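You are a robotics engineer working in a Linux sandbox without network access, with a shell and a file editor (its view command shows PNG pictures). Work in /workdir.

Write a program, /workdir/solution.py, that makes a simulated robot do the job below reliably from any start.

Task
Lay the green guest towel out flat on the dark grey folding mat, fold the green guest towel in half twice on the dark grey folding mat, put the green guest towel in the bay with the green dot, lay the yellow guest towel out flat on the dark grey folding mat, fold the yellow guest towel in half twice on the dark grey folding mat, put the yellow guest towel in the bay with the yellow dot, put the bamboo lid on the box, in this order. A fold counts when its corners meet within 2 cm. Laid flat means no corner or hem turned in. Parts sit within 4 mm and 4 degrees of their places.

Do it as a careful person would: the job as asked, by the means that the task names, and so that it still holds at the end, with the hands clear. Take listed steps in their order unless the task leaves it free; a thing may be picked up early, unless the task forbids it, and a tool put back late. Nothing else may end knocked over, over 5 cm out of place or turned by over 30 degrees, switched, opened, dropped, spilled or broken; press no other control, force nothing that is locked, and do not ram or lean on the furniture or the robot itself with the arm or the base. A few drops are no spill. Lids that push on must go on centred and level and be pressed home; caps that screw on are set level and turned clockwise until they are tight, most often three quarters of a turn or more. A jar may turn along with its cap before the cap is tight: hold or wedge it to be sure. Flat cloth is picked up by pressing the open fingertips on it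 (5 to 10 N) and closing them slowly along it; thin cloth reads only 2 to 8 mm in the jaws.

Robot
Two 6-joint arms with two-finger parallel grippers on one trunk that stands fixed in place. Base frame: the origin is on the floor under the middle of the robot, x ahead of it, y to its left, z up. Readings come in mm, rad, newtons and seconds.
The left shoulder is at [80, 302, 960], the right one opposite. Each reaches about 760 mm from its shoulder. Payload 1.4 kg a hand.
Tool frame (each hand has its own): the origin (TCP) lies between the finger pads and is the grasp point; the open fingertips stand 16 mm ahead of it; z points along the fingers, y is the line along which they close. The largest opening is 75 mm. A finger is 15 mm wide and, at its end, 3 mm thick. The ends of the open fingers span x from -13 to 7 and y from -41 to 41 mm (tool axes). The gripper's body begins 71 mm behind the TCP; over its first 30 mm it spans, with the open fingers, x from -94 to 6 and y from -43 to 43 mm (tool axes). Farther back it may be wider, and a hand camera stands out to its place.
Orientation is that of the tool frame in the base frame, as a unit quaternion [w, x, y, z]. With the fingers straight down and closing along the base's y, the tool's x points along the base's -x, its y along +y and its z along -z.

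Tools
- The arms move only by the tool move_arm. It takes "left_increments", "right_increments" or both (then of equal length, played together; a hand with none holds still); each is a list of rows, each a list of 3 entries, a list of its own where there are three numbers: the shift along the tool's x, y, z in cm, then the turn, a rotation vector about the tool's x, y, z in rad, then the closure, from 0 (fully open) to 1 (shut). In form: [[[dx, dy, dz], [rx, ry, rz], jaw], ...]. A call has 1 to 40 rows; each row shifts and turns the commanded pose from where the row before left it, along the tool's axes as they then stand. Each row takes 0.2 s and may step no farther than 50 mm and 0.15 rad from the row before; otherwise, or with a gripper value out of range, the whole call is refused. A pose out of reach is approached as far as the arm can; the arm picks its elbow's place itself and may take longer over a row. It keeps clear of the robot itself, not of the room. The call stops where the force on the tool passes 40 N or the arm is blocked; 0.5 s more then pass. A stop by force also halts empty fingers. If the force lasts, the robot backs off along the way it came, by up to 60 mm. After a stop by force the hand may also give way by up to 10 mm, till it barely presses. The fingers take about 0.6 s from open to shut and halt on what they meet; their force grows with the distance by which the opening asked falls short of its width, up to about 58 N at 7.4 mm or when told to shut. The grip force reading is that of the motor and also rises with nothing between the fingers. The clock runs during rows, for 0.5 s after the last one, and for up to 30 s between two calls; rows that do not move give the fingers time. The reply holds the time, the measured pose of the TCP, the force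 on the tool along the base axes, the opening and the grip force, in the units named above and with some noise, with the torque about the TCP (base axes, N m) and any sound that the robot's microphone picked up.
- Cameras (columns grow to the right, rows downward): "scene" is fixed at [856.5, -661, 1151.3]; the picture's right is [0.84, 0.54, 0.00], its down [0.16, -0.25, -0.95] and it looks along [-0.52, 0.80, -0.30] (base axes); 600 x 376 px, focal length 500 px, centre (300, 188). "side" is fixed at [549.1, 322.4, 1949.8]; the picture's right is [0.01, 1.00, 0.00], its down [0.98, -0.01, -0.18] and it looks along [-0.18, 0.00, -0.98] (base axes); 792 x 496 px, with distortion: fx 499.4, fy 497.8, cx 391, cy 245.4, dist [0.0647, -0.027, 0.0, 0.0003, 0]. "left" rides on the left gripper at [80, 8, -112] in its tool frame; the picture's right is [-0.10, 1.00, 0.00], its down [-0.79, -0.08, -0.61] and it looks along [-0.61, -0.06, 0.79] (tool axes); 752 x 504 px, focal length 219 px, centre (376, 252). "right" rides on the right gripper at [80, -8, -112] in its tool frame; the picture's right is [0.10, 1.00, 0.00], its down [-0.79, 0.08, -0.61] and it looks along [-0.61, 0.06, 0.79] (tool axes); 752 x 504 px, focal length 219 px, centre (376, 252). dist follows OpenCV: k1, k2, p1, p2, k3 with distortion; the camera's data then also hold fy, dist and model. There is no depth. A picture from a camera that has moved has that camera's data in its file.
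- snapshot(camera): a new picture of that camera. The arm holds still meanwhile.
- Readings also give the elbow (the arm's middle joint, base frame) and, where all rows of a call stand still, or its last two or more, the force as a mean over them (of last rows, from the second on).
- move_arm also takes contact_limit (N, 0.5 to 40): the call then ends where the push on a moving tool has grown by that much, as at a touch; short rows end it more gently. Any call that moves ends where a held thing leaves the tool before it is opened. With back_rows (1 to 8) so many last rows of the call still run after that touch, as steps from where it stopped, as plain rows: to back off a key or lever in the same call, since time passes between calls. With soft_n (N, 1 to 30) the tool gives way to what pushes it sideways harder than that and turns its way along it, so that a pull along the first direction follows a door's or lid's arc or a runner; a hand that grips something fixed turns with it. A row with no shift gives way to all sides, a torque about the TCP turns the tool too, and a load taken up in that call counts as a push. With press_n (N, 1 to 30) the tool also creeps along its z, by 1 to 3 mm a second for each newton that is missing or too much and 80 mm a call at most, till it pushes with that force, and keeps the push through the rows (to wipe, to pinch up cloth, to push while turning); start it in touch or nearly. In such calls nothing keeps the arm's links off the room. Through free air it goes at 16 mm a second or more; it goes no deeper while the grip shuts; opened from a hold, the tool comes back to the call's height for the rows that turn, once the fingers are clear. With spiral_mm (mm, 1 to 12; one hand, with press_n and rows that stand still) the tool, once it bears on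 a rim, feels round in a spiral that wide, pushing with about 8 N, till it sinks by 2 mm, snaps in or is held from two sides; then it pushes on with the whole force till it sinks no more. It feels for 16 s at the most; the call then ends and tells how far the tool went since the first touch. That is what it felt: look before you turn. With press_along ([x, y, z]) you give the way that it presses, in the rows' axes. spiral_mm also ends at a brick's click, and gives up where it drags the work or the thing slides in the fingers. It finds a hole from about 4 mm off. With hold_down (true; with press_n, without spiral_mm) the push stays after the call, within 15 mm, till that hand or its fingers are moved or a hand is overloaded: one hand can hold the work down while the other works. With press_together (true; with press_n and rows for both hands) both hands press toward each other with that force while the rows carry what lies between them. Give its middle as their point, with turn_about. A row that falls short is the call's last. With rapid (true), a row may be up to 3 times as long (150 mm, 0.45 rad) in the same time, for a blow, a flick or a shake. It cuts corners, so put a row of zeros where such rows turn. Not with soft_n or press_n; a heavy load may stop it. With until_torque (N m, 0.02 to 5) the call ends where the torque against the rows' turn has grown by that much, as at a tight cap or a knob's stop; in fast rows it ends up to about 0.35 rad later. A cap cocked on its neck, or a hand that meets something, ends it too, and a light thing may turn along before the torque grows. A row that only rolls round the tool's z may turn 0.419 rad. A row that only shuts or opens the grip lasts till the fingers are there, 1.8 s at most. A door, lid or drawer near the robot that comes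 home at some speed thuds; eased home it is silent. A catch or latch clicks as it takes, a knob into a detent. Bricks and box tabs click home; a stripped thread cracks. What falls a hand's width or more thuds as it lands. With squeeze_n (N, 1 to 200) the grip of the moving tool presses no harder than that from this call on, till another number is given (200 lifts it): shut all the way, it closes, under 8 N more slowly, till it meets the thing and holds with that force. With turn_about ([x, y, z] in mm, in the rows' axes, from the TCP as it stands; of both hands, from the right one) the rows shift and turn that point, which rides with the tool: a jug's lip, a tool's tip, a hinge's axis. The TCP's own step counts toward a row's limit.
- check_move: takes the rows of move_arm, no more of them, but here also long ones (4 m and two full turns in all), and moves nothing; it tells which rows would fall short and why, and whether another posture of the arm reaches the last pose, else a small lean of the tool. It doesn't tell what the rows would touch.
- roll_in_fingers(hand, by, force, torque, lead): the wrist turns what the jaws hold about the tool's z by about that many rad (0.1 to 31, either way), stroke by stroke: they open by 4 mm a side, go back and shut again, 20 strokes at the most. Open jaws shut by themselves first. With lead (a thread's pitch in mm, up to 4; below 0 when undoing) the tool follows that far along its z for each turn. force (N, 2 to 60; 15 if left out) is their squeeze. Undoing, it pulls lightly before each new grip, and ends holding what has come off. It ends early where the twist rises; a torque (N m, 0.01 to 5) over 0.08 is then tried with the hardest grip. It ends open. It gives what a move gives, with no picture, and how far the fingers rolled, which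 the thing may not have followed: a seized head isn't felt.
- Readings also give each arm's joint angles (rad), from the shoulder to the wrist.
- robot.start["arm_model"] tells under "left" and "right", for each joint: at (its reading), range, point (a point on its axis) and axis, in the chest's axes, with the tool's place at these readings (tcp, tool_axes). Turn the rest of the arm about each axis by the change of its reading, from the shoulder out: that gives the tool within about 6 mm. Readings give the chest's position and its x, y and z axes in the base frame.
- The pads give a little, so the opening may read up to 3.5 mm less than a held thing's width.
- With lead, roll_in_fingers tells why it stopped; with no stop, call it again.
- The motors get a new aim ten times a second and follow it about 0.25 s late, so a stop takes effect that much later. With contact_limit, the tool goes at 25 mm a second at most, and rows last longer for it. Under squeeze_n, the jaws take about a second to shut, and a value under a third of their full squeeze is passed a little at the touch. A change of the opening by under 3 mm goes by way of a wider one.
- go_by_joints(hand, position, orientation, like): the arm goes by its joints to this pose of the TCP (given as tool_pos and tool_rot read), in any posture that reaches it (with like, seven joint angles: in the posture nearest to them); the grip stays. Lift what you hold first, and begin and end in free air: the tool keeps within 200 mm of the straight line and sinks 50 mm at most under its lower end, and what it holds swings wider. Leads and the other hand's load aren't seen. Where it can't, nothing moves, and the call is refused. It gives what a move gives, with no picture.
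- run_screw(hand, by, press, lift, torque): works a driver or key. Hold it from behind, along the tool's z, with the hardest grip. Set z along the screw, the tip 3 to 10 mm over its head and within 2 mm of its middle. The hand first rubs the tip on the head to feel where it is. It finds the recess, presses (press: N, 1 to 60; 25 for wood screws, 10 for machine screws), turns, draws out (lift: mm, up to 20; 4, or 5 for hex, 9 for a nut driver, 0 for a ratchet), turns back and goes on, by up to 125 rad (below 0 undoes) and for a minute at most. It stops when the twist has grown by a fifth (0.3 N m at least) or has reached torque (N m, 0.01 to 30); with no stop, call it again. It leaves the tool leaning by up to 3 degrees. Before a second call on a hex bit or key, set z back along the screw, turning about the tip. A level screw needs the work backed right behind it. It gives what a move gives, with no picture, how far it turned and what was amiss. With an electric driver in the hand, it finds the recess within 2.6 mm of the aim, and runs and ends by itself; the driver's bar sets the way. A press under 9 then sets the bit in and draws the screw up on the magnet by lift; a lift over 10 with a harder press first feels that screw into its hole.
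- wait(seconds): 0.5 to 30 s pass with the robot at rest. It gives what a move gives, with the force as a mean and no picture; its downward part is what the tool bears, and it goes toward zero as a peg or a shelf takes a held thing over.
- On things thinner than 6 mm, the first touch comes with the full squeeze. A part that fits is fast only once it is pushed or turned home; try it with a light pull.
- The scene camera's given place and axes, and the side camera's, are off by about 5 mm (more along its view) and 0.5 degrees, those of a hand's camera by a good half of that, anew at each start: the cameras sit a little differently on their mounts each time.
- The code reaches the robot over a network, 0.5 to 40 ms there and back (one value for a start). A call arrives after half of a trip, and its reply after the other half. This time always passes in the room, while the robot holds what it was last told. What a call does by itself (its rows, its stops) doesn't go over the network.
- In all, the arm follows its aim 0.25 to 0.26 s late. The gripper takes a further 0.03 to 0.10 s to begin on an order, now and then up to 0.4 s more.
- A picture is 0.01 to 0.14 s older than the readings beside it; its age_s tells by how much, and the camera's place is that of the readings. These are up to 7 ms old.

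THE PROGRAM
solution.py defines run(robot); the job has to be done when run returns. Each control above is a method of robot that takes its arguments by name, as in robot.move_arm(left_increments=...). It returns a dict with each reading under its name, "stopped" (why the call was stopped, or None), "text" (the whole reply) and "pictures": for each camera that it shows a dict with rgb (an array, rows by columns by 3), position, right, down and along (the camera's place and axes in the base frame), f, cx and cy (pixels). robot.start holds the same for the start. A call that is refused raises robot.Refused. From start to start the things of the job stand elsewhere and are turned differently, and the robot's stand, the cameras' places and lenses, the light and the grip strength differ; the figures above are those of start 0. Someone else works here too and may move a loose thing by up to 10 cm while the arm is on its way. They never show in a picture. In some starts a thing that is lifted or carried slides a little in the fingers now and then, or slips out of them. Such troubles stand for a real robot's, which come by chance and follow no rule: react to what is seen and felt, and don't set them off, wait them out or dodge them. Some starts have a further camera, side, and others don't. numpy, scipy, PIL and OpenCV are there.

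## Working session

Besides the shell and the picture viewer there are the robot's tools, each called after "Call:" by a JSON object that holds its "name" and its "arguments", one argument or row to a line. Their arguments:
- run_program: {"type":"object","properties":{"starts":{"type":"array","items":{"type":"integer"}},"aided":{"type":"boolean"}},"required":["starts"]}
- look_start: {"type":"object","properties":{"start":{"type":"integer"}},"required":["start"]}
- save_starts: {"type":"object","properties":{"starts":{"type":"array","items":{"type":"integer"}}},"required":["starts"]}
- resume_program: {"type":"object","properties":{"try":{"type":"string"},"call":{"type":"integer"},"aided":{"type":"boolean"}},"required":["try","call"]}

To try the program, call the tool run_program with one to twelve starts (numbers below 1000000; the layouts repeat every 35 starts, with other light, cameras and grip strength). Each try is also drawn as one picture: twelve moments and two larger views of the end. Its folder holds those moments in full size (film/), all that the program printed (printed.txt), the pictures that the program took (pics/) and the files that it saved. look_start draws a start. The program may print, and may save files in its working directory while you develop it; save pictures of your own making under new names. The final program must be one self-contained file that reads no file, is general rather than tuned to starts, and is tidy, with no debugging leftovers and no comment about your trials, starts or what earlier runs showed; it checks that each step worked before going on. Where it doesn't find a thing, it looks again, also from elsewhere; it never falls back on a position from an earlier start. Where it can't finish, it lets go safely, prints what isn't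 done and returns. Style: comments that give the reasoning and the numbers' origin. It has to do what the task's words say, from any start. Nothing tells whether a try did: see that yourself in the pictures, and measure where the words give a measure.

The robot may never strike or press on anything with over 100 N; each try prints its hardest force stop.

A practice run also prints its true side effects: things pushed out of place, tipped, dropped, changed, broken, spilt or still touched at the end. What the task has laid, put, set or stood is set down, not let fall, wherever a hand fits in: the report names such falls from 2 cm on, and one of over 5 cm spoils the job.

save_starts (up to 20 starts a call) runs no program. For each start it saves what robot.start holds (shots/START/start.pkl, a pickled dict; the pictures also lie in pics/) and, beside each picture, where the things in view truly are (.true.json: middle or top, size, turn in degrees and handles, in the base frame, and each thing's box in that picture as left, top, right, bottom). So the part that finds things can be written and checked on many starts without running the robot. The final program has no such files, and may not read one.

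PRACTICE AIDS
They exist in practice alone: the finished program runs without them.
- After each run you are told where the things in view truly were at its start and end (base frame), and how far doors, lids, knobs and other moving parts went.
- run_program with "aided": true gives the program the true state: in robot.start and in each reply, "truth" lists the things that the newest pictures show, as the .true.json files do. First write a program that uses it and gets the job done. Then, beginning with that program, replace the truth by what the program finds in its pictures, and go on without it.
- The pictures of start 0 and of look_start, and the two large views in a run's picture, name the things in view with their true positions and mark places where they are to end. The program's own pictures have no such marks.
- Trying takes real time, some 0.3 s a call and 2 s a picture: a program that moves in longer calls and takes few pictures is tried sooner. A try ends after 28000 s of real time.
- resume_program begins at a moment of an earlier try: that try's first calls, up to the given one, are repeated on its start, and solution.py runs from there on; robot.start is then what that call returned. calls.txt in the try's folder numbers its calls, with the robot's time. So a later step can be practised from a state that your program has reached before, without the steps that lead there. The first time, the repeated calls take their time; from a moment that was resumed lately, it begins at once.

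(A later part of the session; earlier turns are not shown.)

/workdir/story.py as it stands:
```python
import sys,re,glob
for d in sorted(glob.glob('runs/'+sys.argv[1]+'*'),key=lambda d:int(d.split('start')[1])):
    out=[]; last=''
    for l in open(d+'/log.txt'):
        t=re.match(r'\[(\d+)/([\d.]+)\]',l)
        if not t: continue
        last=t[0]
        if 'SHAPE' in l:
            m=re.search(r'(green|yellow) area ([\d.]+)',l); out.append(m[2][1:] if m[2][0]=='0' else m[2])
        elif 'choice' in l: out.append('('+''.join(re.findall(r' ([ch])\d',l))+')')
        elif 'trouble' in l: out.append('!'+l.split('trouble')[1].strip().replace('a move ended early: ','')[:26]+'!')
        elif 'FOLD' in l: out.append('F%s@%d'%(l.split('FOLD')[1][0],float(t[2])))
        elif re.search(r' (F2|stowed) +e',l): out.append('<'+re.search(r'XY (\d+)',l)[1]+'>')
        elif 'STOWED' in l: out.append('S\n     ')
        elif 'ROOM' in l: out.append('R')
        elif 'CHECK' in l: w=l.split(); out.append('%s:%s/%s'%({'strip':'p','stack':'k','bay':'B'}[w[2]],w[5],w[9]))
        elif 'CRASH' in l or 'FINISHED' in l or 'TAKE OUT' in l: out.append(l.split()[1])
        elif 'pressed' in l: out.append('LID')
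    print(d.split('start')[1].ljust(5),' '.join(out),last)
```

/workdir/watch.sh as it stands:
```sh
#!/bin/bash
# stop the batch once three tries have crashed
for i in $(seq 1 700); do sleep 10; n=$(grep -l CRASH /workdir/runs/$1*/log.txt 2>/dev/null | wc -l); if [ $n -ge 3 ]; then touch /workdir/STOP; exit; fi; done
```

Call:
{"name": "run_program", "arguments": {
  "starts": [71,72,75,77,79,80,81,82,84,85,86,90],
  "aided": true
}}

```text
start 71: the program ran to its end; ended at 1237 s after 929 calls; force stops 0; side effects: none; picture: runs/062_start71/film.png
truly, at the start (base frame, mm): green guest towel middle [550.0, 56.0, 757.0], its own corners [[548.0, 107.0, 743.0], [473.0, 65.0, 743.0], [545.0, -64.0, 747.0], [672.0, 128.0, 773.0]], 43% lying open; dark grey folding mat top [465.0, -95.0, 740.0], turned -90.0 degrees; bay with the green dot top [385.0, 265.0, 746.0], turned -90.0 degrees; yellow guest towel middle [478.0, -231.0, 755.0], its own corners [[526.0, -221.0, 743.0], [435.0, -289.0, 743.0], [467.0, -175.0, 748.0], [574.0, -119.0, 743.0]], 43% lying open; bay with the yellow dot top [555.0, 265.0, 746.0], turned -90.0 degrees; bamboo lid middle [443.0, -422.0, 758.0], turned -89.0 degrees; bamboo towel box middle [470.0, 265.0, 767.0], turned -90.0 degrees
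truly, at the end (base frame, mm): green guest towel middle [481.0, 1.0, 750.0], its own corners [[515.0, 141.0, 743.0], [524.0, 80.0, 743.0], [514.0, -33.0, 743.0], [543.0, -98.0, 748.0]], 44% lying open; dark grey folding mat top [465.0, -95.0, 740.0], turned -90.0 degrees; bay with the green dot top [385.0, 265.0, 746.0], turned -90.0 degrees; yellow guest towel middle [339.0, -286.0, 754.0], its own corners [[418.0, -307.0, 752.0], [462.0, -290.0, 751.0], [409.0, -322.0, 758.0], [321.0, -363.0, 760.0]], 35% lying open; bay with the yellow dot top [555.0, 265.0, 746.0], turned -90.0 degrees; bamboo lid middle [443.0, -422.0, 758.0], turned -89.0 degrees; bamboo towel box middle [470.0, 265.0, 767.0], turned -90.0 degrees; red t-shirt middle [480.0, 528.0, 770.0], its own corners (two of the hem, then the upper outer ends) [[432.0, 693.0, 750.0], [497.0, 608.0, 810.0], [608.0, 571.0, 751.0], [381.0, 621.0, 782.0]], the middle of its top edge [543.0, 378.0, 752.0], 19% lying open

start 72: the program ran to its end; ended at 1215 s after 889 calls; force stops 0; side effects: none; picture: runs/062_start72/film.png
truly, at the start (base frame, mm): green guest towel middle [463.0, 152.0, 756.0], its own corners [[463.0, 207.0, 743.0], [392.0, 158.0, 743.0], [470.0, 22.0, 747.0], [580.0, 229.0, 777.0]], 44% lying open; dark grey folding mat top [415.0, 5.0, 740.0], turned -90.0 degrees; bay with the green dot top [335.0, 365.0, 746.0], turned -90.0 degrees; yellow guest towel middle [385.0, -138.0, 754.0], its own corners [[426.0, -129.0, 743.0], [338.0, -201.0, 743.0], [366.0, -108.0, 772.0], [508.0, -44.0, 743.0]], 49% lying open; bay with the yellow dot top [505.0, 365.0, 746.0], turned -90.0 degrees; bamboo lid middle [404.0, -323.0, 758.0], turned -85.0 degrees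; bamboo towel box middle [420.0, 365.0, 767.0], turned -90.0 degrees
truly, at the end (base frame, mm): green guest towel middle [419.0, 80.0, 746.0], its own corners [[298.0, -41.0, 752.0], [311.0, 209.0, 745.0], [503.0, 57.0, 749.0], [546.0, -27.0, 747.0]], 75% lying open; dark grey folding mat top [415.0, 5.0, 740.0], turned -90.0 degrees; bay with the green dot top [335.0, 365.0, 746.0], turned -90.0 degrees; yellow guest towel middle [367.0, -192.0, 754.0], its own corners [[437.0, -221.0, 760.0], [510.0, -175.0, 750.0], [453.0, -203.0, 750.0], [320.0, -147.0, 766.0]], 42% lying open; bay with the yellow dot top [505.0, 365.0, 746.0], turned -90.0 degrees; bamboo lid middle [404.0, -323.0, 758.0], turned -85.0 degrees; bamboo towel box middle [420.0, 365.0, 767.0], turned -90.0 degrees; red t-shirt middle [430.0, 628.0, 770.0], its own corners (two of the hem, then the upper outer ends) [[383.0, 793.0, 750.0], [447.0, 708.0, 810.0], [558.0, 671.0, 751.0], [331.0, 721.0, 782.0]], the middle of its top edge [493.0, 478.0, 752.0], 19% lying open

start 75: the program ran to its end; ended at 1167 s after 882 calls; force stops 5, the hardest at 45 N; side effects: none; picture: runs/062_start75/film.png
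truly, at the start (base frame, mm): green guest towel middle [414.0, 118.0, 758.0], its own corners [[424.0, 165.0, 743.0], [341.0, 141.0, 743.0], [383.0, 7.0, 743.0], [542.0, 162.0, 776.0]], 41% lying open; dark grey folding mat top [415.0, -45.0, 740.0], turned -90.0 degrees; bay with the green dot top [335.0, 315.0, 746.0], turned -90.0 degrees; yellow guest towel middle [397.0, -193.0, 754.0], its own corners [[445.0, -187.0, 743.0], [353.0, -251.0, 744.0], [390.0, -141.0, 748.0], [508.0, -83.0, 743.0]], 47% lying open; bay with the yellow dot top [505.0, 315.0, 746.0], turned -90.0 degrees; bamboo lid middle [421.0, -426.0, 758.0], turned -91.0 degrees; bamboo towel box middle [420.0, 315.0, 767.0], turned -90.0 degrees
truly, at the end (base frame, mm): green guest towel middle [429.0, 38.0, 745.0], its own corners [[306.0, 146.0, 769.0], [303.0, -85.0, 744.0], [555.0, -85.0, 743.0], [542.0, 173.0, 743.0]], 90% lying open; dark grey folding mat top [415.0, -45.0, 740.0], turned -90.0 degrees; bay with the green dot top [335.0, 315.0, 746.0], turned -90.0 degrees; yellow guest towel middle [347.0, -252.0, 753.0], its own corners [[400.0, -225.0, 755.0], [491.0, -246.0, 748.0], [408.0, -200.0, 750.0], [338.0, -209.0, 768.0]], 45% lying open; bay with the yellow dot top [505.0, 315.0, 746.0], turned -90.0 degrees; bamboo lid middle [421.0, -426.0, 758.0], turned -91.0 degrees; bamboo towel box middle [420.0, 315.0, 767.0], turned -90.0 degrees

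start 77: the program ran to its end; ended at 1181 s after 886 calls; force stops 2, the hardest at 40 N; side effects: none; picture: runs/062_start77/film.png
truly, at the start (base frame, mm): green guest towel middle [491.0, 180.0, 768.0], its own corners [[491.0, 220.0, 743.0], [427.0, 162.0, 743.0], [431.0, 147.0, 817.0], [580.0, 274.0, 770.0]], 23% lying open; dark grey folding mat top [465.0, 5.0, 740.0], turned -90.0 degrees; bay with the green dot top [385.0, 365.0, 746.0], turned -90.0 degrees; yellow guest towel middle [474.0, -142.0, 754.0], its own corners [[521.0, -136.0, 743.0], [426.0, -203.0, 743.0], [452.0, -113.0, 772.0], [597.0, -50.0, 743.0]], 48% lying open; bay with the yellow dot top [555.0, 365.0, 746.0], turned -90.0 degrees; bamboo lid middle [461.0, -340.0, 758.0], turned -97.0 degrees; bamboo towel box middle [470.0, 365.0, 767.0], turned -90.0 degrees
truly, at the end (base frame, mm): green guest towel middle [337.0, 186.0, 763.0], its own corners [[433.0, 128.0, 758.0], [296.0, 169.0, 743.0], [361.0, 174.0, 807.0], [372.0, 183.0, 761.0]], 24% lying open; dark grey folding mat top [465.0, 5.0, 740.0], turned -90.0 degrees; bay with the green dot top [385.0, 365.0, 746.0], turned -90.0 degrees; yellow guest towel middle [370.0, -192.0, 754.0], its own corners [[442.0, -230.0, 760.0], [508.0, -192.0, 743.0], [451.0, -203.0, 754.0], [359.0, -197.0, 781.0]], 41% lying open; bay with the yellow dot top [555.0, 365.0, 746.0], turned -90.0 degrees; bamboo lid middle [461.0, -340.0, 758.0], turned -97.0 degrees; bamboo towel box middle [470.0, 365.0, 767.0], turned -90.0 degrees

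start 79: the program ran to its end; ended at 1164 s after 902 calls; force stops 3, the hardest at 40 N; side effects: towel green is still touched; picture: runs/062_start79/film.png
truly, at the start (base frame, mm): green guest towel middle [454.0, 20.0, 757.0], its own corners [[458.0, 72.0, 743.0], [380.0, 33.0, 743.0], [445.0, -99.0, 748.0], [581.0, 86.0, 773.0]], 43% lying open; dark grey folding mat top [415.0, -145.0, 740.0], turned -90.0 degrees; bay with the green dot top [335.0, 215.0, 746.0], turned -90.0 degrees; yellow guest towel middle [390.0, -273.0, 754.0], its own corners [[437.0, -267.0, 743.0], [345.0, -332.0, 743.0], [371.0, -238.0, 766.0], [513.0, -179.0, 743.0]], 49% lying open; bay with the yellow dot top [505.0, 215.0, 746.0], turned -90.0 degrees; bamboo lid middle [412.0, -467.0, 758.0], turned -92.0 degrees; bamboo towel box middle [420.0, 215.0, 767.0], turned -90.0 degrees
truly, at the end (base frame, mm): green guest towel middle [383.0, -55.0, 747.0], its own corners [[357.0, 48.0, 759.0], [326.0, -183.0, 748.0], [500.0, -171.0, 744.0], [468.0, 84.0, 755.0]], 70% lying open; dark grey folding mat top [415.0, -145.0, 740.0], turned -90.0 degrees; bay with the green dot top [335.0, 215.0, 746.0], turned -90.0 degrees; yellow guest towel middle [323.0, -321.0, 755.0], its own corners [[411.0, -335.0, 751.0], [458.0, -298.0, 746.0], [317.0, -350.0, 742.0], [276.0, -252.0, 743.0]], 37% lying open; bay with the yellow dot top [505.0, 215.0, 746.0], turned -90.0 degrees; bamboo lid middle [412.0, -467.0, 758.0], turned -92.0 degrees; bamboo towel box middle [420.0, 215.0, 767.0], turned -90.0 degrees; red t-shirt middle [430.0, 478.0, 770.0], its own corners (two of the hem, then the upper outer ends) [[382.0, 643.0, 750.0], [447.0, 558.0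, 810.0], [558.0, 521.0, 751.0], [331.0, 571.0, 782.0]], the middle of its top edge [493.0, 328.0, 752.0], 19% lying open

start 80: the program ran to its end; ended at 1117 s after 853 calls; force stops 2, the hardest at 40 N; side effects: none; picture: runs/062_start80/film.png
truly, at the start (base frame, mm): green guest towel middle [397.0, 45.0, 761.0], its own corners [[403.0, 90.0, 743.0], [323.0, 56.0, 743.0], [367.0, -20.0, 744.0], [523.0, 99.0, 771.0]], 35% lying open; dark grey folding mat top [365.0, -95.0, 740.0], turned -90.0 degrees; bay with the green dot top [285.0, 265.0, 746.0], turned -90.0 degrees; yellow guest towel middle [362.0, -239.0, 755.0], its own corners [[408.0, -231.0, 743.0], [314.0, -288.0, 744.0], [353.0, -200.0, 776.0], [484.0, -152.0, 743.0]], 47% lying open; bay with the yellow dot top [455.0, 265.0, 746.0], turned -90.0 degrees; bamboo lid middle [351.0, -421.0, 758.0], turned -81.0 degrees; bamboo towel box middle [370.0, 265.0, 767.0], turned -90.0 degrees
truly, at the end (base frame, mm): green guest towel middle [411.0, -10.0, 745.0], its own corners [[291.0, -137.0, 745.0], [290.0, 121.0, 743.0], [540.0, 108.0, 754.0], [535.0, -135.0, 743.0]], 94% lying open; dark grey folding mat top [365.0, -95.0, 740.0], turned -90.0 degrees; bay with the green dot top [285.0, 265.0, 746.0], turned -90.0 degrees; yellow guest towel middle [311.0, -298.0, 760.0], its own corners [[251.0, -284.0, 782.0], [439.0, -327.0, 763.0], [344.0, -289.0, 743.0], [293.0, -218.0, 743.0]], 32% lying open; bay with the yellow dot top [455.0, 265.0, 746.0], turned -90.0 degrees; bamboo lid middle [351.0, -421.0, 758.0], turned -81.0 degrees; bamboo towel box middle [370.0, 265.0, 767.0], turned -90.0 degrees; blue t-shirt middle [676.0, -328.0, 780.0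], its own corners (two of the hem, then the upper outer ends) [[687.0, -325.0, 789.0], [644.0, -467.0, 781.0], [678.0, -362.0, 838.0], [535.0, -231.0, 743.0]], the middle of its top edge [582.0, -316.0, 767.0], 15% lying open; tea packet middle [510.0, -340.0, 428.0], turned -90.0 degrees; pen box middle [410.0, -340.0, 428.0], turned -90.0 degrees; memory stick case middle [610.0, -340.0, 428.0], turned -90.0 degrees

start 81: the program ran to its end; ended at 1252 s after 1098 calls; force stops 5, the hardest at 47 N; side effects: none; picture: runs/062_start81/film.png
truly, at the start (base frame, mm): green guest towel middle [378.0, 5.0, 757.0], its own corners [[380.0, 58.0, 743.0], [303.0, 19.0, 743.0], [376.0, -122.0, 747.0], [505.0, 75.0, 771.0]], 44% lying open; dark grey folding mat top [365.0, -145.0, 740.0], turned -90.0 degrees; bay with the green dot top [285.0, 215.0, 746.0], turned -90.0 degrees; yellow guest towel middle [383.0, -280.0, 755.0], its own corners [[421.0, -269.0, 743.0], [344.0, -345.0, 743.0], [360.0, -255.0, 774.0], [494.0, -174.0, 743.0]], 47% lying open; bay with the yellow dot top [455.0, 215.0, 746.0], turned -90.0 degrees; bamboo lid middle [365.0, -499.0, 758.0], turned -94.0 degrees; bamboo towel box middle [370.0, 215.0, 767.0], turned -90.0 degrees
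truly, at the end (base frame, mm): green guest towel middle [379.0, -54.0, 750.0], its own corners [[474.0, 86.0, 743.0], [302.0, 9.0, 744.0], [264.0, -129.0, 743.0], [447.0, -20.0, 760.0]], 58% lying open; dark grey folding mat top [365.0, -145.0, 740.0], turned -90.0 degrees; bay with the green dot top [278.0, 243.0, 746.0], turned -88.0 degrees; yellow guest towel middle [351.0, -313.0, 750.0], its own corners [[392.0, -397.0, 751.0], [489.0, -343.0, 752.0], [415.0, -375.0, 753.0], [190.0, -324.0, 760.0]], 47% lying open; bay with the yellow dot top [448.0, 249.0, 746.0], turned -88.0 degrees; bamboo lid middle [365.0, -499.0, 758.0], turned -94.0 degrees; bamboo towel box middle [363.0, 246.0, 767.0], turned -88.0 degrees

start 82: the program ran to its end; ended at 1135 s after 835 calls; force stops 2, the hardest at 44 N; side effects: towel green is still touched; picture: runs/062_start82/film.png
truly, at the start (base frame, mm): green guest towel middle [467.0, 138.0, 758.0], its own corners [[479.0, 223.0, 744.0], [393.0, 141.0, 743.0], [461.0, 18.0, 743.0], [590.0, 205.0, 765.0]], 44% lying open; dark grey folding mat top [465.0, -45.0, 740.0], turned -90.0 degrees; bay with the green dot top [385.0, 315.0, 746.0], turned -90.0 degrees; yellow guest towel middle [396.0, -152.0, 754.0], its own corners [[438.0, -141.0, 743.0], [363.0, -215.0, 743.0], [279.0, -67.0, 743.0], [527.0, -76.0, 743.0]], 53% lying open; bay with the yellow dot top [555.0, 315.0, 746.0], turned -90.0 degrees; bamboo lid middle [467.0, -388.0, 758.0], turned -90.0 degrees; bamboo towel box middle [470.0, 315.0, 767.0], turned -90.0 degrees
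truly, at the end (base frame, mm): green guest towel middle [467.0, 13.0, 748.0], its own corners [[339.0, -98.0, 747.0], [379.0, 157.0, 743.0], [557.0, 119.0, 743.0], [507.0, -14.0, 742.0]], 72% lying open; dark grey folding mat top [465.0, -45.0, 740.0], turned -90.0 degrees; bay with the green dot top [385.0, 315.0, 746.0], turned -90.0 degrees; yellow guest towel middle [452.0, -246.0, 751.0], its own corners [[637.0, -243.0, 743.0], [435.0, -242.0, 742.0], [290.0, -211.0, 744.0], [439.0, -237.0, 743.0]], 47% lying open; bay with the yellow dot top [555.0, 315.0, 746.0], turned -90.0 degrees; bamboo lid middle [467.0, -388.0, 758.0], turned -90.0 degrees; bamboo towel box middle [470.0, 315.0, 767.0], turned -90.0 degrees; blue t-shirt middle [776.0, -278.0, 780.0], its own corners (two of the hem, then the upper outer ends) [[788.0, -275.0, 789.0], [744.0, -417.0, 781.0], [786.0, -309.0, 840.0], [636.0, -181.0, 743.0]], the middle of its top edge [681.0, -266.0, 763.0], 15% lying open

start 84: the program ran to its end; ended at 1142 s after 888 calls; force stops 1, the hardest at 40 N; side effects: towel green is still touched; picture: runs/062_start84/film.png
truly, at the start (base frame, mm): green guest towel middle [398.0, 163.0, 765.0], its own corners [[407.0, 197.0, 743.0], [329.0, 164.0, 743.0], [354.0, 193.0, 812.0], [530.0, 219.0, 755.0]], 26% lying open; dark grey folding mat top [365.0, 5.0, 740.0], turned -90.0 degrees; bay with the green dot top [285.0, 365.0, 746.0], turned -90.0 degrees; yellow guest towel middle [389.0, -128.0, 754.0], its own corners [[432.0, -122.0, 743.0], [346.0, -195.0, 743.0], [370.0, -96.0, 770.0], [506.0, -25.0, 743.0]], 49% lying open; bay with the yellow dot top [455.0, 365.0, 746.0], turned -90.0 degrees; bamboo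 lid middle [370.0, -383.0, 758.0], turned -91.0 degrees; bamboo towel box middle [370.0, 365.0, 767.0], turned -90.0 degrees
truly, at the end (base frame, mm): green guest towel middle [353.0, 97.0, 752.0], its own corners [[449.0, -43.0, 749.0], [397.0, 145.0, 743.0], [342.0, 199.0, 743.0], [443.0, 104.0, 751.0]], 45% lying open; dark grey folding mat top [365.0, 5.0, 740.0], turned -90.0 degrees; bay with the green dot top [285.0, 365.0, 746.0], turned -90.0 degrees; yellow guest towel middle [369.0, -206.0, 754.0], its own corners [[392.0, -158.0, 751.0], [498.0, -182.0, 751.0], [365.0, -124.0, 743.0], [272.0, -136.0, 747.0]], 37% lying open; bay with the yellow dot top [455.0, 365.0, 746.0], turned -90.0 degrees; bamboo lid middle [370.0, -383.0, 758.0], turned -91.0 degrees; bamboo towel box middle [370.0, 365.0, 767.0], turned -90.0 degrees; red t-shirt middle [380.0, 628.0, 770.0], its own corners (two of the hem, then the upper outer ends) [[332.0, 793.0, 750.0], [397.0, 709.0, 810.0], [508.0, 671.0, 751.0], [281.0, 721.0, 782.0]], the middle of its top edge [443.0, 479.0, 752.0], 19% lying open

start 85: the program ran to its end; ended at 1259 s after 988 calls; force stops 2, the hardest at 40 N; side effects: towel green is still touched; picture: runs/062_start85/film.png
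truly, at the start (base frame, mm): green guest towel middle [417.0, 90.0, 757.0], its own corners [[418.0, 142.0, 743.0], [342.0, 99.0, 743.0], [415.0, -33.0, 748.0], [541.0, 163.0, 771.0]], 44% lying open; dark grey folding mat top [365.0, -45.0, 740.0], turned -90.0 degrees; bay with the green dot top [285.0, 315.0, 746.0], turned -90.0 degrees; yellow guest towel middle [327.0, -171.0, 755.0], its own corners [[372.0, -160.0, 743.0], [284.0, -226.0, 743.0], [316.0, -111.0, 749.0], [436.0, -76.0, 743.0]], 44% lying open; bay with the yellow dot top [455.0, 315.0, 746.0], turned -90.0 degrees; bamboo lid middle [379.0, -382.0, 758.0], turned -89.0 degrees; bamboo towel box middle [370.0, 315.0, 767.0], turned -90.0 degrees; blue t-shirt middle [677.0, -278.0, 780.0], its own corners (two of the hem, then the upper outer ends) [[688.0, -275.0, 789.0], [644.0, -416.0, 781.0], [689.0, -306.0, 840.0], [536.0, -181.0, 743.0]], the middle of its top edge [581.0, -266.0, 768.0], 15% lying open
truly, at the end (base frame, mm): green guest towel middle [288.0, -322.0, 840.0], its own corners [[313.0, -387.0, 989.0], [256.0, -398.0, 783.0], [330.0, -190.0, 765.0], [342.0, -255.0, 797.0]], 29% lying open; dark grey folding mat top [365.0, -45.0, 740.0], turned -90.0 degrees; bay with the green dot top [285.0, 315.0, 746.0], turned -90.0 degrees; yellow guest towel middle [342.0, -263.0, 758.0], its own corners [[381.0, -224.0, 751.0], [473.0, -253.0, 744.0], [377.0, -212.0, 784.0], [191.0, -261.0, 752.0]], 34% lying open; bay with the yellow dot top [455.0, 315.0, 746.0], turned -90.0 degrees; bamboo lid middle [379.0, -382.0, 758.0], turned -89.0 degrees; bamboo towel box middle [370.0, 315.0, 767.0], turned -90.0 degrees; red t-shirt middle [380.0, 578.0, 770.0], its own corners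 (two of the hem, then the upper outer ends) [[333.0, 743.0, 750.0], [397.0, 658.0, 810.0], [508.0, 621.0, 751.0], [281.0, 671.0, 782.0]], the middle of its top edge [443.0, 428.0, 752.0], 19% lying open

start 86: the program ran to its end; ended at 1174 s after 866 calls; force stops 2, the hardest at 40 N; side effects: towel green is still touched; picture: runs/062_start86/film.png
truly, at the start (base frame, mm): green guest towel middle [482.0, -7.0, 758.0], its own corners [[488.0, 44.0, 743.0], [410.0, 9.0, 743.0], [466.0, -117.0, 743.0], [609.0, 56.0, 769.0]], 41% lying open; dark grey folding mat top [465.0, -145.0, 740.0], turned -90.0 degrees; bay with the green dot top [385.0, 215.0, 746.0], turned -90.0 degrees; yellow guest towel middle [455.0, -296.0, 755.0], its own corners [[509.0, -290.0, 743.0], [410.0, -348.0, 743.0], [443.0, -226.0, 749.0], [566.0, -202.0, 743.0]], 43% lying open; bay with the yellow dot top [555.0, 215.0, 746.0], turned -90.0 degrees; bamboo lid middle [454.0, -482.0, 758.0], turned -93.0 degrees; bamboo towel box middle [470.0, 215.0, 767.0], turned -90.0 degrees
truly, at the end (base frame, mm): green guest towel middle [372.0, -100.0, 754.0], its own corners [[412.0, -168.0, 754.0], [418.0, -177.0, 749.0], [515.0, -68.0, 745.0], [343.0, 56.0, 760.0]], 48% lying open; dark grey folding mat top [465.0, -145.0, 740.0], turned -90.0 degrees; bay with the green dot top [385.0, 215.0, 746.0], turned -90.0 degrees; yellow guest towel middle [351.0, -343.0, 754.0], its own corners [[409.0, -326.0, 752.0], [493.0, -355.0, 748.0], [425.0, -306.0, 752.0], [356.0, -355.0, 754.0]], 42% lying open; bay with the yellow dot top [555.0, 215.0, 746.0], turned -90.0 degrees; bamboo lid middle [454.0, -482.0, 758.0], turned -93.0 degrees;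 bamboo towel box middle [470.0, 215.0, 767.0], turned -90.0 degrees; red t-shirt middle [480.0, 478.0, 770.0], its own corners (two of the hem, then the upper outer ends) [[432.0, 643.0, 750.0], [497.0, 558.0, 810.0], [608.0, 521.0, 751.0], [381.0, 571.0, 782.0]], the middle of its top edge [543.0, 328.0, 752.0], 19% lying open

start 90: the program ran to its end; ended at 1124 s after 844 calls; force stops 3, the hardest at 40 N; side effects: towel green is still touched; picture: runs/062_start90/film.png
truly, at the start (base frame, mm): green guest towel middle [592.0, 63.0, 757.0], its own corners [[600.0, 114.0, 743.0], [522.0, 81.0, 743.0], [576.0, -58.0, 747.0], [717.0, 123.0, 774.0]], 42% lying open; dark grey folding mat top [515.0, -95.0, 740.0], turned -90.0 degrees; bay with the green dot top [435.0, 265.0, 746.0], turned -90.0 degrees; yellow guest towel middle [465.0, -205.0, 754.0], its own corners [[512.0, -196.0, 743.0], [419.0, -261.0, 743.0], [453.0, -145.0, 748.0], [572.0, -91.0, 743.0]], 48% lying open; bay with the yellow dot top [605.0, 265.0, 746.0], turned -90.0 degrees; bamboo lid middle [506.0, -472.0, 758.0], turned -93.0 degrees; bamboo towel box middle [520.0, 265.0, 767.0], turned -90.0 degrees
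truly, at the end (base frame, mm): green guest towel middle [414.0, 15.0, 752.0], its own corners [[543.0, -20.0, 750.0], [327.0, -111.0, 753.0], [468.0, 26.0, 754.0], [367.0, 69.0, 746.0]], 43% lying open; dark grey folding mat top [515.0, -95.0, 740.0], turned -90.0 degrees; bay with the green dot top [435.0, 265.0, 746.0], turned -90.0 degrees; yellow guest towel middle [350.0, -289.0, 758.0], its own corners [[330.0, -263.0, 765.0], [398.0, -335.0, 750.0], [411.0, -207.0, 745.0], [429.0, -292.0, 745.0]], 29% lying open; bay with the yellow dot top [605.0, 265.0, 746.0], turned -90.0 degrees; bamboo lid middle [506.0, -472.0, 758.0], turned -93.0 degrees; bamboo towel box middle [520.0, 265.0, 767.0], turned -90.0 degrees
```

```bash
cd /workdir; pkill -f watch.sh; python story.py 062
```

```text
71    .46 R .46 (cc) 1.05 1.07 F1@119 p:4/1 p:4/7 F2@158 <17> k:20/17 !the towel's corners lie 20! .30 (c) .42 (ch) .70 (cc) .86 1.07 F1@308 p:14/10 p:15/7 !the towel's corners lie 15! .54 (c) .71 (cc) .94 (cc) 1.04 F1@442 p:19/16 !the towel's corners lie 19! .54 (c) .56 (ch) .79 (cc) 1.02 1.05 F1@602 p:26/22 !the towel's corners lie 26! .55 (c) .47 (ch) !the towel is not in the fi! .45 (ch) (cc) (c) .30 (cc) .30 (cc) .59 (ch) .56 (cc) .91 (ch) .96 1.02 1.04 R 1.04 1.07 F1@926 p:15/12 p:11/10 F2@964 <23> k:26/23 !the towel's corners lie 26! .29 (c) .57 (cc) .50 (ch) .39 (cc) .41 (ch) .43 (c) .50 (ch) .50 (ch) .46 (c) [3322/1236.9]
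72    .47 R .48 (cc) 1.02 1.05 F1@118 p:4/7 p:4/16 F2@162 <32> k:24/32 !the towel's corners lie 24! .31 (c) .55 (ch) .76 (ch) 1.04 1.08 F1@319 p:13/9 p:6/5 F2@357 <21> k:28/21 !the towel's corners lie 28! .28 (c) .23 (cc) .24 (c) .65 (ch) .63 (ch) .84 (ch) .88 (ch) .55 (ch) .63 (cc) .83 (ch) .73 (ch) !out of reach! .78 (ch) .90 (ch) 1.00 (ch) 1.04 1.08 F1@871 p:11/6 p:8/8 F2@908 <13> k:21/13 !the towel's corners lie 21! .30 (c) .61 (cc) 1.02 F1@1003 p:5/5 p:13/10 F2@1039 <15> k:25/15 !the towel's corners lie 25! .28 (c) .23 (cc) (ch) (c) .36 (c) .45 (ch) .68 (cc) [3373/1214.7]
75    .45 R .45 (cc) 1.02 (ch) .91 (cc) 1.00 (cc) 1.00 1.08 F1@222 p:4/3 p:4/6 F2@257 <20> k:27/20 !the towel's corners lie 27! .30 (c) .47 (ch) .65 (cc) 1.05 1.08 F1@394 p:17/13 !the towel's corners lie 17! .55 (c) .40 (ch) .41 (ch) (ch) .48 (cc) .57 (ch) .92 (cc) 1.03 1.06 F1@623 p:17/12 !the towel's corners lie 17! .54 (c) .56 (ch) .50 (c) .56 (c) .36 (ch) !stopped in row 4 (left han! .36 (ch) .34 (c) .45 (cc) !the towel is not in the fi! .46 (cc) !the towel is not in the fi! .46 (c) .50 (c) .57 (ch) .68 (cc) .97 (ch) .78 (cc) .95 (cc) .87 (ch) .75 (cc) [3356/1166.7]
77    .22 R .21 (c) .28 (c) .55 (ch) (c) .51 (ch) (ch) .70 (cc) .92 1.06 F1@241 p:18/16 !the towel's corners lie 18! .54 (c) .50 (cc) .42 (ch) .44 (ch) .45 (c) .37 (cc) (ch) (cc) .55 (ch) .77 (ch) !the towel is not in the fi! .71 (ch) .78 (cc) !out of reach! .99 R .99 1.06 1.06 F1@640 p:5/4 p:5/7 F2@681 <42> k:30/42 !the towel's corners lie 30! .32 (c) .43 (cc) (ch) .48 (cc) !out of reach! 1.03 1.07 F1@822 p:6/10 p:9/9 F2@860 <14> k:24/14 !the towel's corners lie 24! .29 (c) .24 (cc) (ch) (cc) (ch) (cc) !out of reach! .81 (cc) 1.01 1.06 1.06 F1@1016 p:4/1 p:6/12 F2@1050 <18> k:30/18 !the towel's corners lie 30! .28 (c) .29 (ch) (ch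) (ch) (cc) (cc) .34 (c) [3302/1180.2]
79    .46 R .46 (cc) .99 1.07 F1@131 p:4/3 p:4/7 F2@170 <20> k:21/20 !the towel's corners lie 21! .29 (c) .45 (ch) (cc) .76 (cc) 1.02 1.05 F1@306 p:19/15 !the towel's corners lie 19! .54 (c) .56 (ch) .53 (c) .37 (cc) .42 (ch) .49 (ch) .54 (ch) .61 (cc) 1.02 (ch) .80 (cc) 1.02 1.05 F1@640 p:10/4 p:6/2 F2@681 <22> k:19/22 !the towel's corners lie 19! .31 (c) .22 (ch) (cc) .28 (cc) (cc) .38 (ch) .76 .92 (ch) .97 1.05 1.07 F1@913 p:27/22 !the towel's corners lie 27! .55 (c) .47 (cc) .47 (cc) .47 (c) .39 (cc) .56 (cc) .64 (ch) (ch) (ch) (ch) .71 (cc) [3389/1164.1]
80    .35 R .36 (ch) .83 (cc) 1.03 1.07 F1@150 p:4/2 p:6/9 !the towel clings to the ri! .13 (c) .39 (ch) (cc) .38 (ch) .52 (ch) .56 (ch) !out of reach! .58 (c) .50 (ch) .60 (ch) .63 (ch) .69 (cc) .79 (ch) .90 (ch) .78 (cc) 1.04 1.06 F1@655 p:5/3 p:12/9 F2@691 <14> k:18/14 !the towel's corners lie 18! .30 (c) .42 (ch) (ch) .52 (ch) .50 (cc) 1.01 1.05 1.06 1.06 1.06 1.07 (cc) 1.00 1.03 F1@938 p:8/3 p:6/8 F2@978 <16> k:17/16 !the towel's corners lie 17! .29 (c) .42 (ch) (ch) .42 (ch) (c) .58 (ch) .79 (cc) [3306/1117.3]
81    .48 R .47 R .48 (cc) 1.03 (cc) 1.03 1.06 1.08 F1@181 p:4/1 p:6/11 F2@225 <20> k:17/20 F2@256 <21> <20> S
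      B:19/20 !the towel's corners lie 19! TAKE .33 (c) .39 (ch) !out of reach! .41 (ch) !stopped in row 3 (right ha! .41 (c) .41 (c) .33 (ch) .33 (ch) !out of reach! .30 (c) .55 (ch) 1.05 1.07 1.08 1.07 1.07 1.08 1.08 1.08 1.08 (cc) !out of reach! 1.06 1.07 F1@763 p:4/26 p:12/12 F2@801 <17> k:14/17 <14> S
      B:20/14 !the towel's corners lie 20! TAKE .43 (c) !stopped in row 15 (right h! .44 (ch) .38 (c) .38 (c) !stopped in row 5 (right ha! .38 (c) .55 (ch) .68 (cc) .99 (cc) .47 (cc) .55 (cc) .72 (ch) (cc) !out of reach! .72 (ch) !out of reach! .62 (ch) (ch) (ch) (ch) (cc) (cc) (cc) [3316/1233.1]
82    .46 R .46 (ch) .62 (ch) .52 (cc) .99 1.06 F1@201 p:17/13 !the towel's corners lie 17! .54 (c) .51 (ch) .43 (cc) .39 (ch) .40 (c) .44 (c) .42 (c) .48 (c) .50 (ch) .66 (ch) .65 (cc) 1.04 F1@577 p:19/16 !the towel's corners lie 19! .54 (c) .41 (ch) .35 (cc) .49 (ch) .36 (cc) .57 (ch) .78 (cc) !stopped in row 7 (left han! .79 (cc) 1.01 1.08 F1@866 p:17/11 !the towel's corners lie 17! .53 (c) .54 (ch) !the green towel was not fo! TAKE !the green towel was not fo! TAKE !the green towel was not fo! TAKE !the towel clings to the le! !the towel clings to the le! .34 (c) .68 (ch) [3371/1134.6]
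84    .26 R .26 (ch) (c) .51 (cc) .42 (ch) .51 (cc) .50 (ch) .50 (c) .55 (c) .46 (ch) (ch) .43 (ch) (cc) .35 (ch) (ch) .43 (ch) .45 (ch) .69 (cc) 1.02 F1@467 p:5/5 p:10/9 F2@504 <16> k:20/16 !the towel's corners lie 20! .28 (c) .26 (cc) (c) .38 (ch) !out of reach! !out of reach! .42 (ch) .82 (cc) !the towel is not in the fi! .81 (cc) 1.02 F1@709 p:18/13 !the towel's corners lie 18! .55 (c) .45 (cc) .55 (ch) .90 (ch) .67 (ch) .70 (cc) 1.04 F1@935 p:15/8 !the towel's corners lie 15! .54 (c) .48 (ch) .43 (cc) .43 (c) .46 (c) .41 (c) [3331/1141.9]
85    .46 R .46 (cc) 1.03 F1@112 p:4/2 p:5/12 F2@159 <23> k:21/23 !the towel's corners lie 21! .29 (c) .39 (c) .65 (cc) 1.02 F1@286 p:15/11 !the towel's corners lie 15! .53 (c) .57 (ch) .70 (cc) 1.03 1.05 F1@437 p:18/12 !the towel's corners lie 18! .54 (c) .42 (cc) .49 (cc) .54 (cc) .85 1.04 F1@628 p:15/10 p:9/9 F2@668 <22> k:30/22 !the towel's corners lie 30! .29 (c) .45 (ch) .86 (cc) 1.04 1.06 F1@830 p:15/9 !the towel's corners lie 15! .56 (c) .50 (cc) .98 1.00 1.05 1.05 1.07 1.07 1.08 1.08 1.08 (cc) .98 (cc) 1.03 1.07 F1@1067 p:12/8 p:4/4 !the end of the strip is no! F1@1094 !the green towel was not fo! TAKE !the towel is not in the fi! .21 (c) .19 (c) !the green towel was not fo! TAKE [3302/1259.0]
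86    .44 R .44 R .44 (cc) 1.05 F1@133 p:5/1 p:4/10 F2@170 <22> k:27/22 !the towel's corners lie 27! .31 (c) .31 (ch) !the towel is not in the fi! .29 (c) .52 (ch) .48 (ch) .51 (c) .29 (cc) .56 (cc) .71 (ch) (cc) 1.01 1.06 F1@536 p:16/11 !the towel's corners lie 16! .54 (c) .40 (cc) .47 (ch) .50 (cc) .50 (c) .50 (c) .44 (c) .48 (c) .33 (ch) (ch) .35 (c) .28 (c) .27 (ch) .60 (ch) (ch) .83 (cc) .85 .95 (cc) !the towel is not in the fi! .93 (cc) 1.01 (ch) !the towel is not in the fi! 1.00 (cc) 1.04 1.04 F1@1099 p:15/11 !the towel's corners lie 15! .55 (c) .35 (cc) [3360/1174.0]
90    .45 R .45 (cc) (ch) (ch) .58 (ch) .84 (cc) .88 (ch) !stopped in row 9 (right ha! .23 (cc) (c) .31 (cc) .46 (ch) .43 (ch) (cc) .43 (c) .43 (c) .52 (cc) .51 (ch) .49 (c) .72 (ch) .76 R .76 .81 (cc) .83 (ch) .76 (ch) .72 (cc) .86 .86 .87 (ch) .68 (ch) .72 (ch) .65 (c) .51 (ch) (ch) .73 (ch) (ch) .62 (cc) .55 (ch) .82 (cc) !the towel is not in the fi! .81 (ch) .76 (cc) 1.01 (cc) 1.04 1.08 F1@1034 p:14/11 p:17/14 !the towel's corners lie 17! .55 (c) .40 (ch) .46 (ch) [3300/1123.6]
```

```bash
cd /workdir && for s in 71 72 85 82; do echo == $s; grep -E "SHAPE|pinched|FOLD|CHECK|strip:|F2 |top  |end " runs/062_start$s/log.txt | grep -B1 -A6 -E "pinched:" | cut -c1-220; done
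```

```text
== 71
[219/89.7] SHAPE 4 #80 green area 1.07 whole open 1.0 top 748 far-left-near-right [253, 255, 255, 254] diag 362 358 at [7, 6]
[267/107.0]    pinched: corners along closing line [-102, -101, 100, 102] miss [-2, -1] [-1, 1]
[299/119.6] FOLD1 #100 green size [125.9, 256.1] filled 1.01 area 0.523 yaw -2
[304/124.8] CHECK strip #103 seen 4 only 4 true 1 tol 15 out 12
[310/129.9] CHECK strip #106 seen 4 only 4 true 7 tol 15 out 12
[341/148.2]    top      tip [44, -28, 73] lean 0.46 e [76, 76, -13, -23] n [30, 31, 18, 17] z [7, 13, 109, 85] seen-true [1.0, 4.0] seen-end [34.0, 42.0]
[349/151.1]    end right way 1 flap 33.05 moved 214.75 z 29.22
[363/158.1] FOLD2 #128 green size [147.7, 124.7] filled 1.01 area 0.297 yaw 5
--
[675/280.6] SHAPE 9 #213 green area 1.07 whole open 1.0 top 751 far-left-near-right [254, 257, 258, 261] diag 365 363 at [-4, -12]
[705/295.2]    pinched: corners along closing line [-111, 102, 98, -113] miss [-2, 1] [2, -1]
[743/308.4] FOLD1 #236 green size [127.8, 258.3] filled 1.01 area 0.535 yaw -1
[748/313.4] CHECK strip #239 seen 14 only 14 true 10 tol 15 out 12
[755/318.3] CHECK strip #242 seen 15 only 15 true 7 tol 15 out 12
[766/324.9] SHAPE 10 #248 green area 0.54 whole open 0.51 top 758 at [-6, -2]
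[848/355.4] SHAPE 11 #271 green area 0.71 whole open 0.68 top 770 at [-49, 45]
[924/381.5] SHAPE 12 #291 green area 0.94 whole open 0.87 top 779 at [0, 9]
[1037/413.2] SHAPE 13 #314 green area 1.04 whole open 0.98 top 748 far-left-near-right [257, 253, 251, 253] diag 360 357 at [10, 0]
[1075/429.3]    pinched: corners along closing line [102, -109, -111, 97] miss [1, 1] [1, -2]
[1114/442.3] FOLD1 #338 green size [128.8, 256.1] filled 1.01 area 0.534 yaw -2
[1121/447.6] CHECK strip #341 seen 19 only 19 true 16 tol 15 out 12
[1131/454.3] SHAPE 14 #347 green area 0.54 whole open 0.51 top 761 at [-4, 0]
[1255/499.1] SHAPE 15 #381 green area 0.56 whole open 0.54 top 773 at [-44, -17]
[1345/529.2] SHAPE 16 #401 green area 0.79 whole open 0.75 top 761 at [24, 5]
[1417/558.4] SHAPE 17 #426 green area 1.02 whole open 0.96 top 752 far-left-near-right [249, 254, 258, 246] diag 349 363 at [5, -12]
[1436/570.0] SHAPE 18 #438 green area 1.05 whole open 0.99 top 748 far-left-near-right [249, 257, 258, 258] diag 358 365 at [4, -16]
[1481/589.8]    pinched: corners along closing line [90, 100, -105, -107] miss [-1, -1] [-1, 1]
[1518/602.5] FOLD1 #462 green size [130.5, 263.0] filled 1.0 area 0.551 yaw -2
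[1524/607.8] CHECK strip #465 seen 26 only 26 true 22 tol 15 out 12
[1532/614.5] SHAPE 19 #471 green area 0.55 whole open 0.52 top 762 at [-10, 1]
[1591/636.5] SHAPE 20 #487 green area 0.47 whole open 0.45 top 778 at [-23, -52]
[1655/657.7] SHAPE 21 #504 green area 0.45 whole open 0.42 top 779 at [-27, -67]
[1712/678.6] SHAPE 22 #519 green area 0.30 whole open 0.3 top 779 at [-45, 55]
--
[2333/900.0] SHAPE 31 #679 green area 1.07 whole open 1.0 top 747 far-left-near-right [253, 258, 258, 257] diag 364 362 at [57, -17]
[2360/914.2]    pinched: corners along closing line [-104, 99, 104, -108] miss [-1, 0] [-2, 0]
[2390/926.5] FOLD1 #702 green size [128.7, 260.5] filled 1.01 area 0.541 yaw -1
[2395/931.3] CHECK strip #705 seen 15 only 15 true 12 tol 15 out 12
[2402/936.6] CHECK strip #708 seen 11 only 11 true 10 tol 15 out 12
[2436/953.9]    top      tip [40, -34, 68] lean 0.44 e [68, 75, -11, -14] n [46, 37, 20, 22] z [3, 9, 100, 83] seen-true [4.0, -3.0] seen-end [29.0, 46.0]
[2448/958.0]    end right way 1 flap 34.07 moved 217.18 z 30.58
[2459/964.7] FOLD2 #730 green size [139.5, 131.4] filled 1.01 area 0.295 yaw 2
== 72
[239/86.6] SHAPE 4 #77 green area 1.05 whole open 0.98 top 748 far-left-near-right [255, 254, 255, 256] diag 359 362 at [1, 12]
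[280/105.8]    pinched: corners along closing line [-106, -100, 103, 101] miss [-6, 0] [0, -2]
[315/118.7] FOLD1 #101 green size [129.8, 255.5] filled 1.01 area 0.535 yaw -1
[321/124.0] CHECK strip #104 seen 4 only 4 true 7 tol 15 out 12
[327/129.4] CHECK strip #107 seen 4 only 4 true 16 tol 15 out 12
[368/150.3]    top      tip [44, -23, 75] lean 0.64 e [79, 81, -21, -22] n [22, 29, 11, 7] z [6, 12, 112, 86] seen-true [2.0, 10.0] seen-end [43.0, 48.0]
[382/155.1]    end right way 1 flap 34.18 moved 213.9 z 29.95
[398/162.9] FOLD2 #127 green size [147.7, 132.8] filled 0.99 area 0.310 yaw 7
--
[714/290.8] SHAPE 9 #216 green area 1.08 whole open 1.0 top 748 far-left-near-right [259, 256, 257, 259] diag 360 368 at [-15, -17]
[751/306.2]    pinched: corners along closing line [-110, 102, 102, -104] miss [-3, 0] [2, 0]
[790/319.4] FOLD1 #240 green size [129.8, 257.4] filled 1.01 area 0.542 yaw 0
[797/324.2] CHECK strip #243 seen 13 only 13 true 9 tol 15 out 12
[804/329.3] CHECK strip #246 seen 6 only 6 true 5 tol 15 out 12
[850/348.2]    top      tip [23, -35, 80] lean 0.30 e [78, 82, 3, -16] n [43, 37, 37, 16] z [3, 8, 97, 102] seen-true [3.0, -2.0] seen-end [37.0, 40.0]
[860/350.9]    end left way 1 flap 42.67 moved 180.26 z 30.24
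[874/357.9] FOLD2 #269 green size [135.3, 127.1] filled 1.02 area 0.280 yaw 5
--
[2361/843.1] SHAPE 25 #615 green area 1.08 whole open 1.0 top 751 far-left-near-right [258, 261, 256, 257] diag 363 366 at [-21, -10]
[2392/858.7]    pinched: corners along closing line [101, 101, -101, -110] miss [-3, 2] [-1, 0]
[2426/871.8] FOLD1 #639 green size [131.7, 258.2] filled 1.0 area 0.546 yaw -2
[2433/877.0] CHECK strip #642 seen 11 only 11 true 6 tol 15 out 12
[2440/882.6] CHECK strip #645 seen 8 only 8 true 8 tol 15 out 12
[2474/898.8]    top      tip [28, -38, 75] lean 0.30 e [77, 80, 3, -12] n [43, 38, 38, 27] z [4, 15, 91, 93] seen-true [2.0, 11.0] seen-end [34.0, 52.0]
[2483/901.4]    end left way 1 flap 40.98 moved 189.16 z 29.34
[2496/908.4] FOLD2 #666 green size [150.7, 117.2] filled 1.02 area 0.288 yaw 0
--
[2664/971.4] SHAPE 28 #716 green area 1.02 whole open 0.96 top 752 far-left-near-right [253, 253, 258, 251] diag 363 354 at [0, -3]
[2718/990.8]    pinched: corners along closing line [102, 104, -102, -102] miss [-2, 0] [-2, -1]
[2765/1003.8] FOLD1 #740 green size [128.9, 254.0] filled 1.01 area 0.530 yaw 0
[2772/1008.8] CHECK strip #743 seen 5 only 5 true 5 tol 15 out 12
[2779/1014.1] CHECK strip #746 seen 13 only 13 true 10 tol 15 out 12
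[2818/1030.2]    top      tip [22, -27, 75] lean 0.38 e [82, 87, 2, -13] n [33, 35, 38, 6] z [3, 11, 93, 95] seen-true [3.0, 4.0] seen-end [43.0, 40.0]
[2825/1032.0]    end left way 1 flap 41.89 moved 177.85 z 28.56
[2839/1039.0] FOLD2 #765 green size [134.5, 126.3] filled 1.02 area 0.278 yaw 5
== 85
[220/80.8] SHAPE 3 #67 green area 1.03 whole open 0.97 top 750 far-left-near-right [250, 251, 258, 252] diag 359 356 at [-9, 17]
[265/99.9]    pinched: corners along closing line [-109, -101, 103, 100] miss [-3, 1] [-1, -2]
[300/112.9] FOLD1 #91 green size [130.0, 253.9] filled 0.99 area 0.525 yaw 0
[305/117.3] CHECK strip #94 seen 4 only 4 true 2 tol 15 out 12
[311/122.3] CHECK strip #97 seen 5 only 5 true 12 tol 15 out 12
[369/149.0]    top      tip [40, -24, 72] lean 0.58 e [81, 83, -5, -19] n [26, 27, 13, 9] z [7, 13, 117, 86] seen-true [4.0, 13.0] seen-end [42.0, 51.0]
[379/151.9]    end right way 1 flap 33.21 moved 212.32 z 29.82
[396/159.8] FOLD2 #118 green size [144.7, 129.6] filled 0.98 area 0.295 yaw 3
--
[673/261.4] SHAPE 7 #186 green area 1.02 whole open 0.97 top 748 far-left-near-right [260, 252, 249, 254] diag 358 360 at [13, 10]
[704/274.2]    pinched: corners along closing line [88, -111, -107, 101] miss [-3, 2] [-2, -3]
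[737/286.9] FOLD1 #206 green size [128.4, 254.6] filled 1.01 area 0.530 yaw 0
[743/291.7] CHECK strip #209 seen 15 only 15 true 11 tol 15 out 12
[751/298.1] SHAPE 8 #215 green area 0.53 whole open 0.5 top 757 at [29, -9]
[845/334.4] SHAPE 9 #240 green area 0.57 whole open 0.53 top 786 at [-27, -43]
[959/369.2] SHAPE 10 #260 green area 0.70 whole open 0.66 top 764 at [-13, -26]
[1049/401.0] SHAPE 11 #286 green area 1.03 whole open 0.98 top 754 far-left-near-right [259, 250, 246, 256] diag 361 355 at [8, -1]
[1070/411.9] SHAPE 12 #298 green area 1.05 whole open 1.0 top 749 far-left-near-right [259, 255, 256, 258] diag 363 364 at [7, 0]
[1102/424.2]    pinched: corners along closing line [94, -102, -111, 103] miss [-1, 2] [1, -1]
[1153/437.3] FOLD1 #318 green size [129.2, 254.5] filled 1.02 area 0.536 yaw -3
[1160/442.4] CHECK strip #321 seen 18 only 18 true 12 tol 15 out 12
[1170/448.8] SHAPE 13 #327 green area 0.54 whole open 0.51 top 759 at [29, -11]
[1289/485.8] SHAPE 14 #354 green area 0.42 whole open 0.4 top 783 at [-31, -61]
[1401/525.0] SHAPE 15 #382 green area 0.49 whole open 0.45 top 774 at [74, -12]
[1471/553.1] SHAPE 16 #404 green area 0.54 whole open 0.51 top 767 at [-11, -31]
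--
[1581/591.2] SHAPE 18 #434 green area 1.04 whole open 0.98 top 750 far-left-near-right [260, 251, 258, 254] diag 356 367 at [4, 1]
[1630/615.5]    pinched: corners along closing line [-100, -113, 104, 100] miss [-2, 2] [-1, -1]
[1665/628.2] FOLD1 #458 green size [132.6, 257.0] filled 1.0 area 0.545 yaw -2
[1670/633.1] CHECK strip #461 seen 15 only 15 true 10 tol 15 out 12
[1676/638.2] CHECK strip #464 seen 9 only 9 true 9 tol 15 out 12
[1717/658.3]    top      tip [40, -30, 68] lean 0.58 e [79, 83, -6, -21] n [36, 30, 10, 14] z [3, 8, 109, 85] seen-true [2.0, -3.0] seen-end [39.0, 37.0]
[1727/661.2]    end right way 1 flap 34.28 moved 212.28 z 28.12
[1741/668.3] FOLD2 #488 green size [138.4, 127.6] filled 1.01 area 0.286 yaw 12
--
[2090/797.4] SHAPE 23 #576 green area 1.06 whole open 1.0 top 750 far-left-near-right [259, 255, 255, 254] diag 364 360 at [6, -5]
[2160/817.2]    pinched: corners along closing line [-104, -108, 103, 100] miss [-2, 1] [-1, -2]
[2204/830.3] FOLD1 #600 green size [133.4, 260.1] filled 1.0 area 0.558 yaw 0
[2210/834.4] CHECK strip #603 seen 15 only 15 true 9 tol 15 out 12
[2219/840.0] SHAPE 24 #609 green area 0.56 whole open 0.51 top 754 at [29, -10]
[2271/861.0] SHAPE 25 #625 green area 0.50 whole open 0.47 top 784 at [-66, -51]
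[2370/895.3] SHAPE 26 #649 green area 0.98 whole open 0.9 top 761 far-left-near-right [258, 255, 260, 206] diag 360 332 at [14, 10]
[2392/906.6] SHAPE 27 #660 green area 1.00 whole open 0.94 top 757 far-left-near-right [261, 256, 260, 208] diag 360 337 at [49, -11]
--
[2674/1041.0] SHAPE 37 #793 green area 1.07 whole open 1.0 top 749 far-left-near-right [258, 256, 256, 258] diag 363 365 at [8, -4]
[2708/1055.1]    pinched: corners along closing line [99, -102, -110, 103] miss [-1, 1] [-2, 1]
[2751/1067.7] FOLD1 #816 green size [129.9, 254.0] filled 1.02 area 0.539 yaw -2
[2757/1072.6] CHECK strip #819 seen 12 only 12 true 8 tol 15 out 12
[2763/1077.7] CHECK strip #822 seen 4 only 4 true 4 tol 15 out 12
[2785/1088.7]    trouble the end of the strip is not wholly in the fingers
[2798/1094.6] FOLD1 #838 green size [129.9, 256.5] filled 1.01 area 0.541 yaw -2
[2830/1110.5]    top      tip [37, -29, 73] lean 0.55 e [76, 76, -18, -19] n [38, 32, 13, 23] z [6, 13, 92, 85] seen-true [1.0, 5.0] seen-end [30.0, 50.0]
== 82
[415/160.1] SHAPE 6 #125 green area 1.06 whole open 1.0 top 749 far-left-near-right [255, 258, 255, 256] diag 358 366 at [14, -2]
[485/189.3]    pinched: corners along closing line [-102, 101, 104, -108] miss [-1, 1] [-1, -1]
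[517/201.7] FOLD1 #149 green size [128.3, 257.4] filled 1.02 area 0.538 yaw -2
[523/205.8] CHECK strip #152 seen 17 only 17 true 13 tol 15 out 12
[532/211.4] SHAPE 7 #158 green area 0.54 whole open 0.51 top 756 at [1, -11]
[582/232.2] SHAPE 8 #174 green area 0.51 whole open 0.5 top 773 at [-56, -50]
[677/259.1] SHAPE 9 #195 green area 0.43 whole open 0.41 top 775 at [-66, -24]
[776/284.5] SHAPE 10 #217 green area 0.39 whole open 0.37 top 776 at [-51, 5]
--
[1577/550.9] SHAPE 18 #404 green area 1.04 whole open 0.98 top 753 far-left-near-right [249, 251, 258, 249] diag 356 356 at [11, 22]
[1607/564.6]    pinched: corners along closing line [-101, -108, 89, 111] miss [-4, 1] [-1, -3]
[1641/577.2] FOLD1 #426 green size [129.4, 257.0] filled 1.01 area 0.539 yaw 1
[1647/582.4] CHECK strip #429 seen 19 only 19 true 16 tol 15 out 12
[1655/588.8] SHAPE 19 #435 green area 0.54 whole open 0.51 top 757 at [1, -10]
[1706/611.0] SHAPE 20 #452 green area 0.41 whole open 0.4 top 786 at [-44, -68]
[1803/642.2] SHAPE 21 #474 green area 0.35 whole open 0.3 top 781 at [82, -50]
[1894/674.8] SHAPE 22 #495 green area 0.49 whole open 0.46 top 781 at [38, 9]
--
[2409/842.1] SHAPE 28 #621 green area 1.08 whole open 1.0 top 751 far-left-near-right [257, 257, 257, 258] diag 362 366 at [29, -17]
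[2435/853.9]    pinched: corners along closing line [99, -108, -112, 101] miss [-2, 0] [0, -1]
[2468/866.3] FOLD1 #641 green size [127.5, 256.9] filled 1.02 area 0.532 yaw -2
[2473/870.5] CHECK strip #644 seen 17 only 17 true 11 tol 15 out 12
[2480/876.3] SHAPE 29 #650 green area 0.53 whole open 0.52 top 758 at [4, -10]
[2541/899.0] SHAPE 30 #666 green area 0.54 whole open 0.52 top 765 at [-56, -62]
[3208/1077.1] SHAPE 31 #800 green area 0.34 whole open 0.3 top 794 at [-21, -98]
[3266/1099.4] SHAPE 32 #817 green area 0.68 whole open 0.64 top 761 at [2, 21]
```

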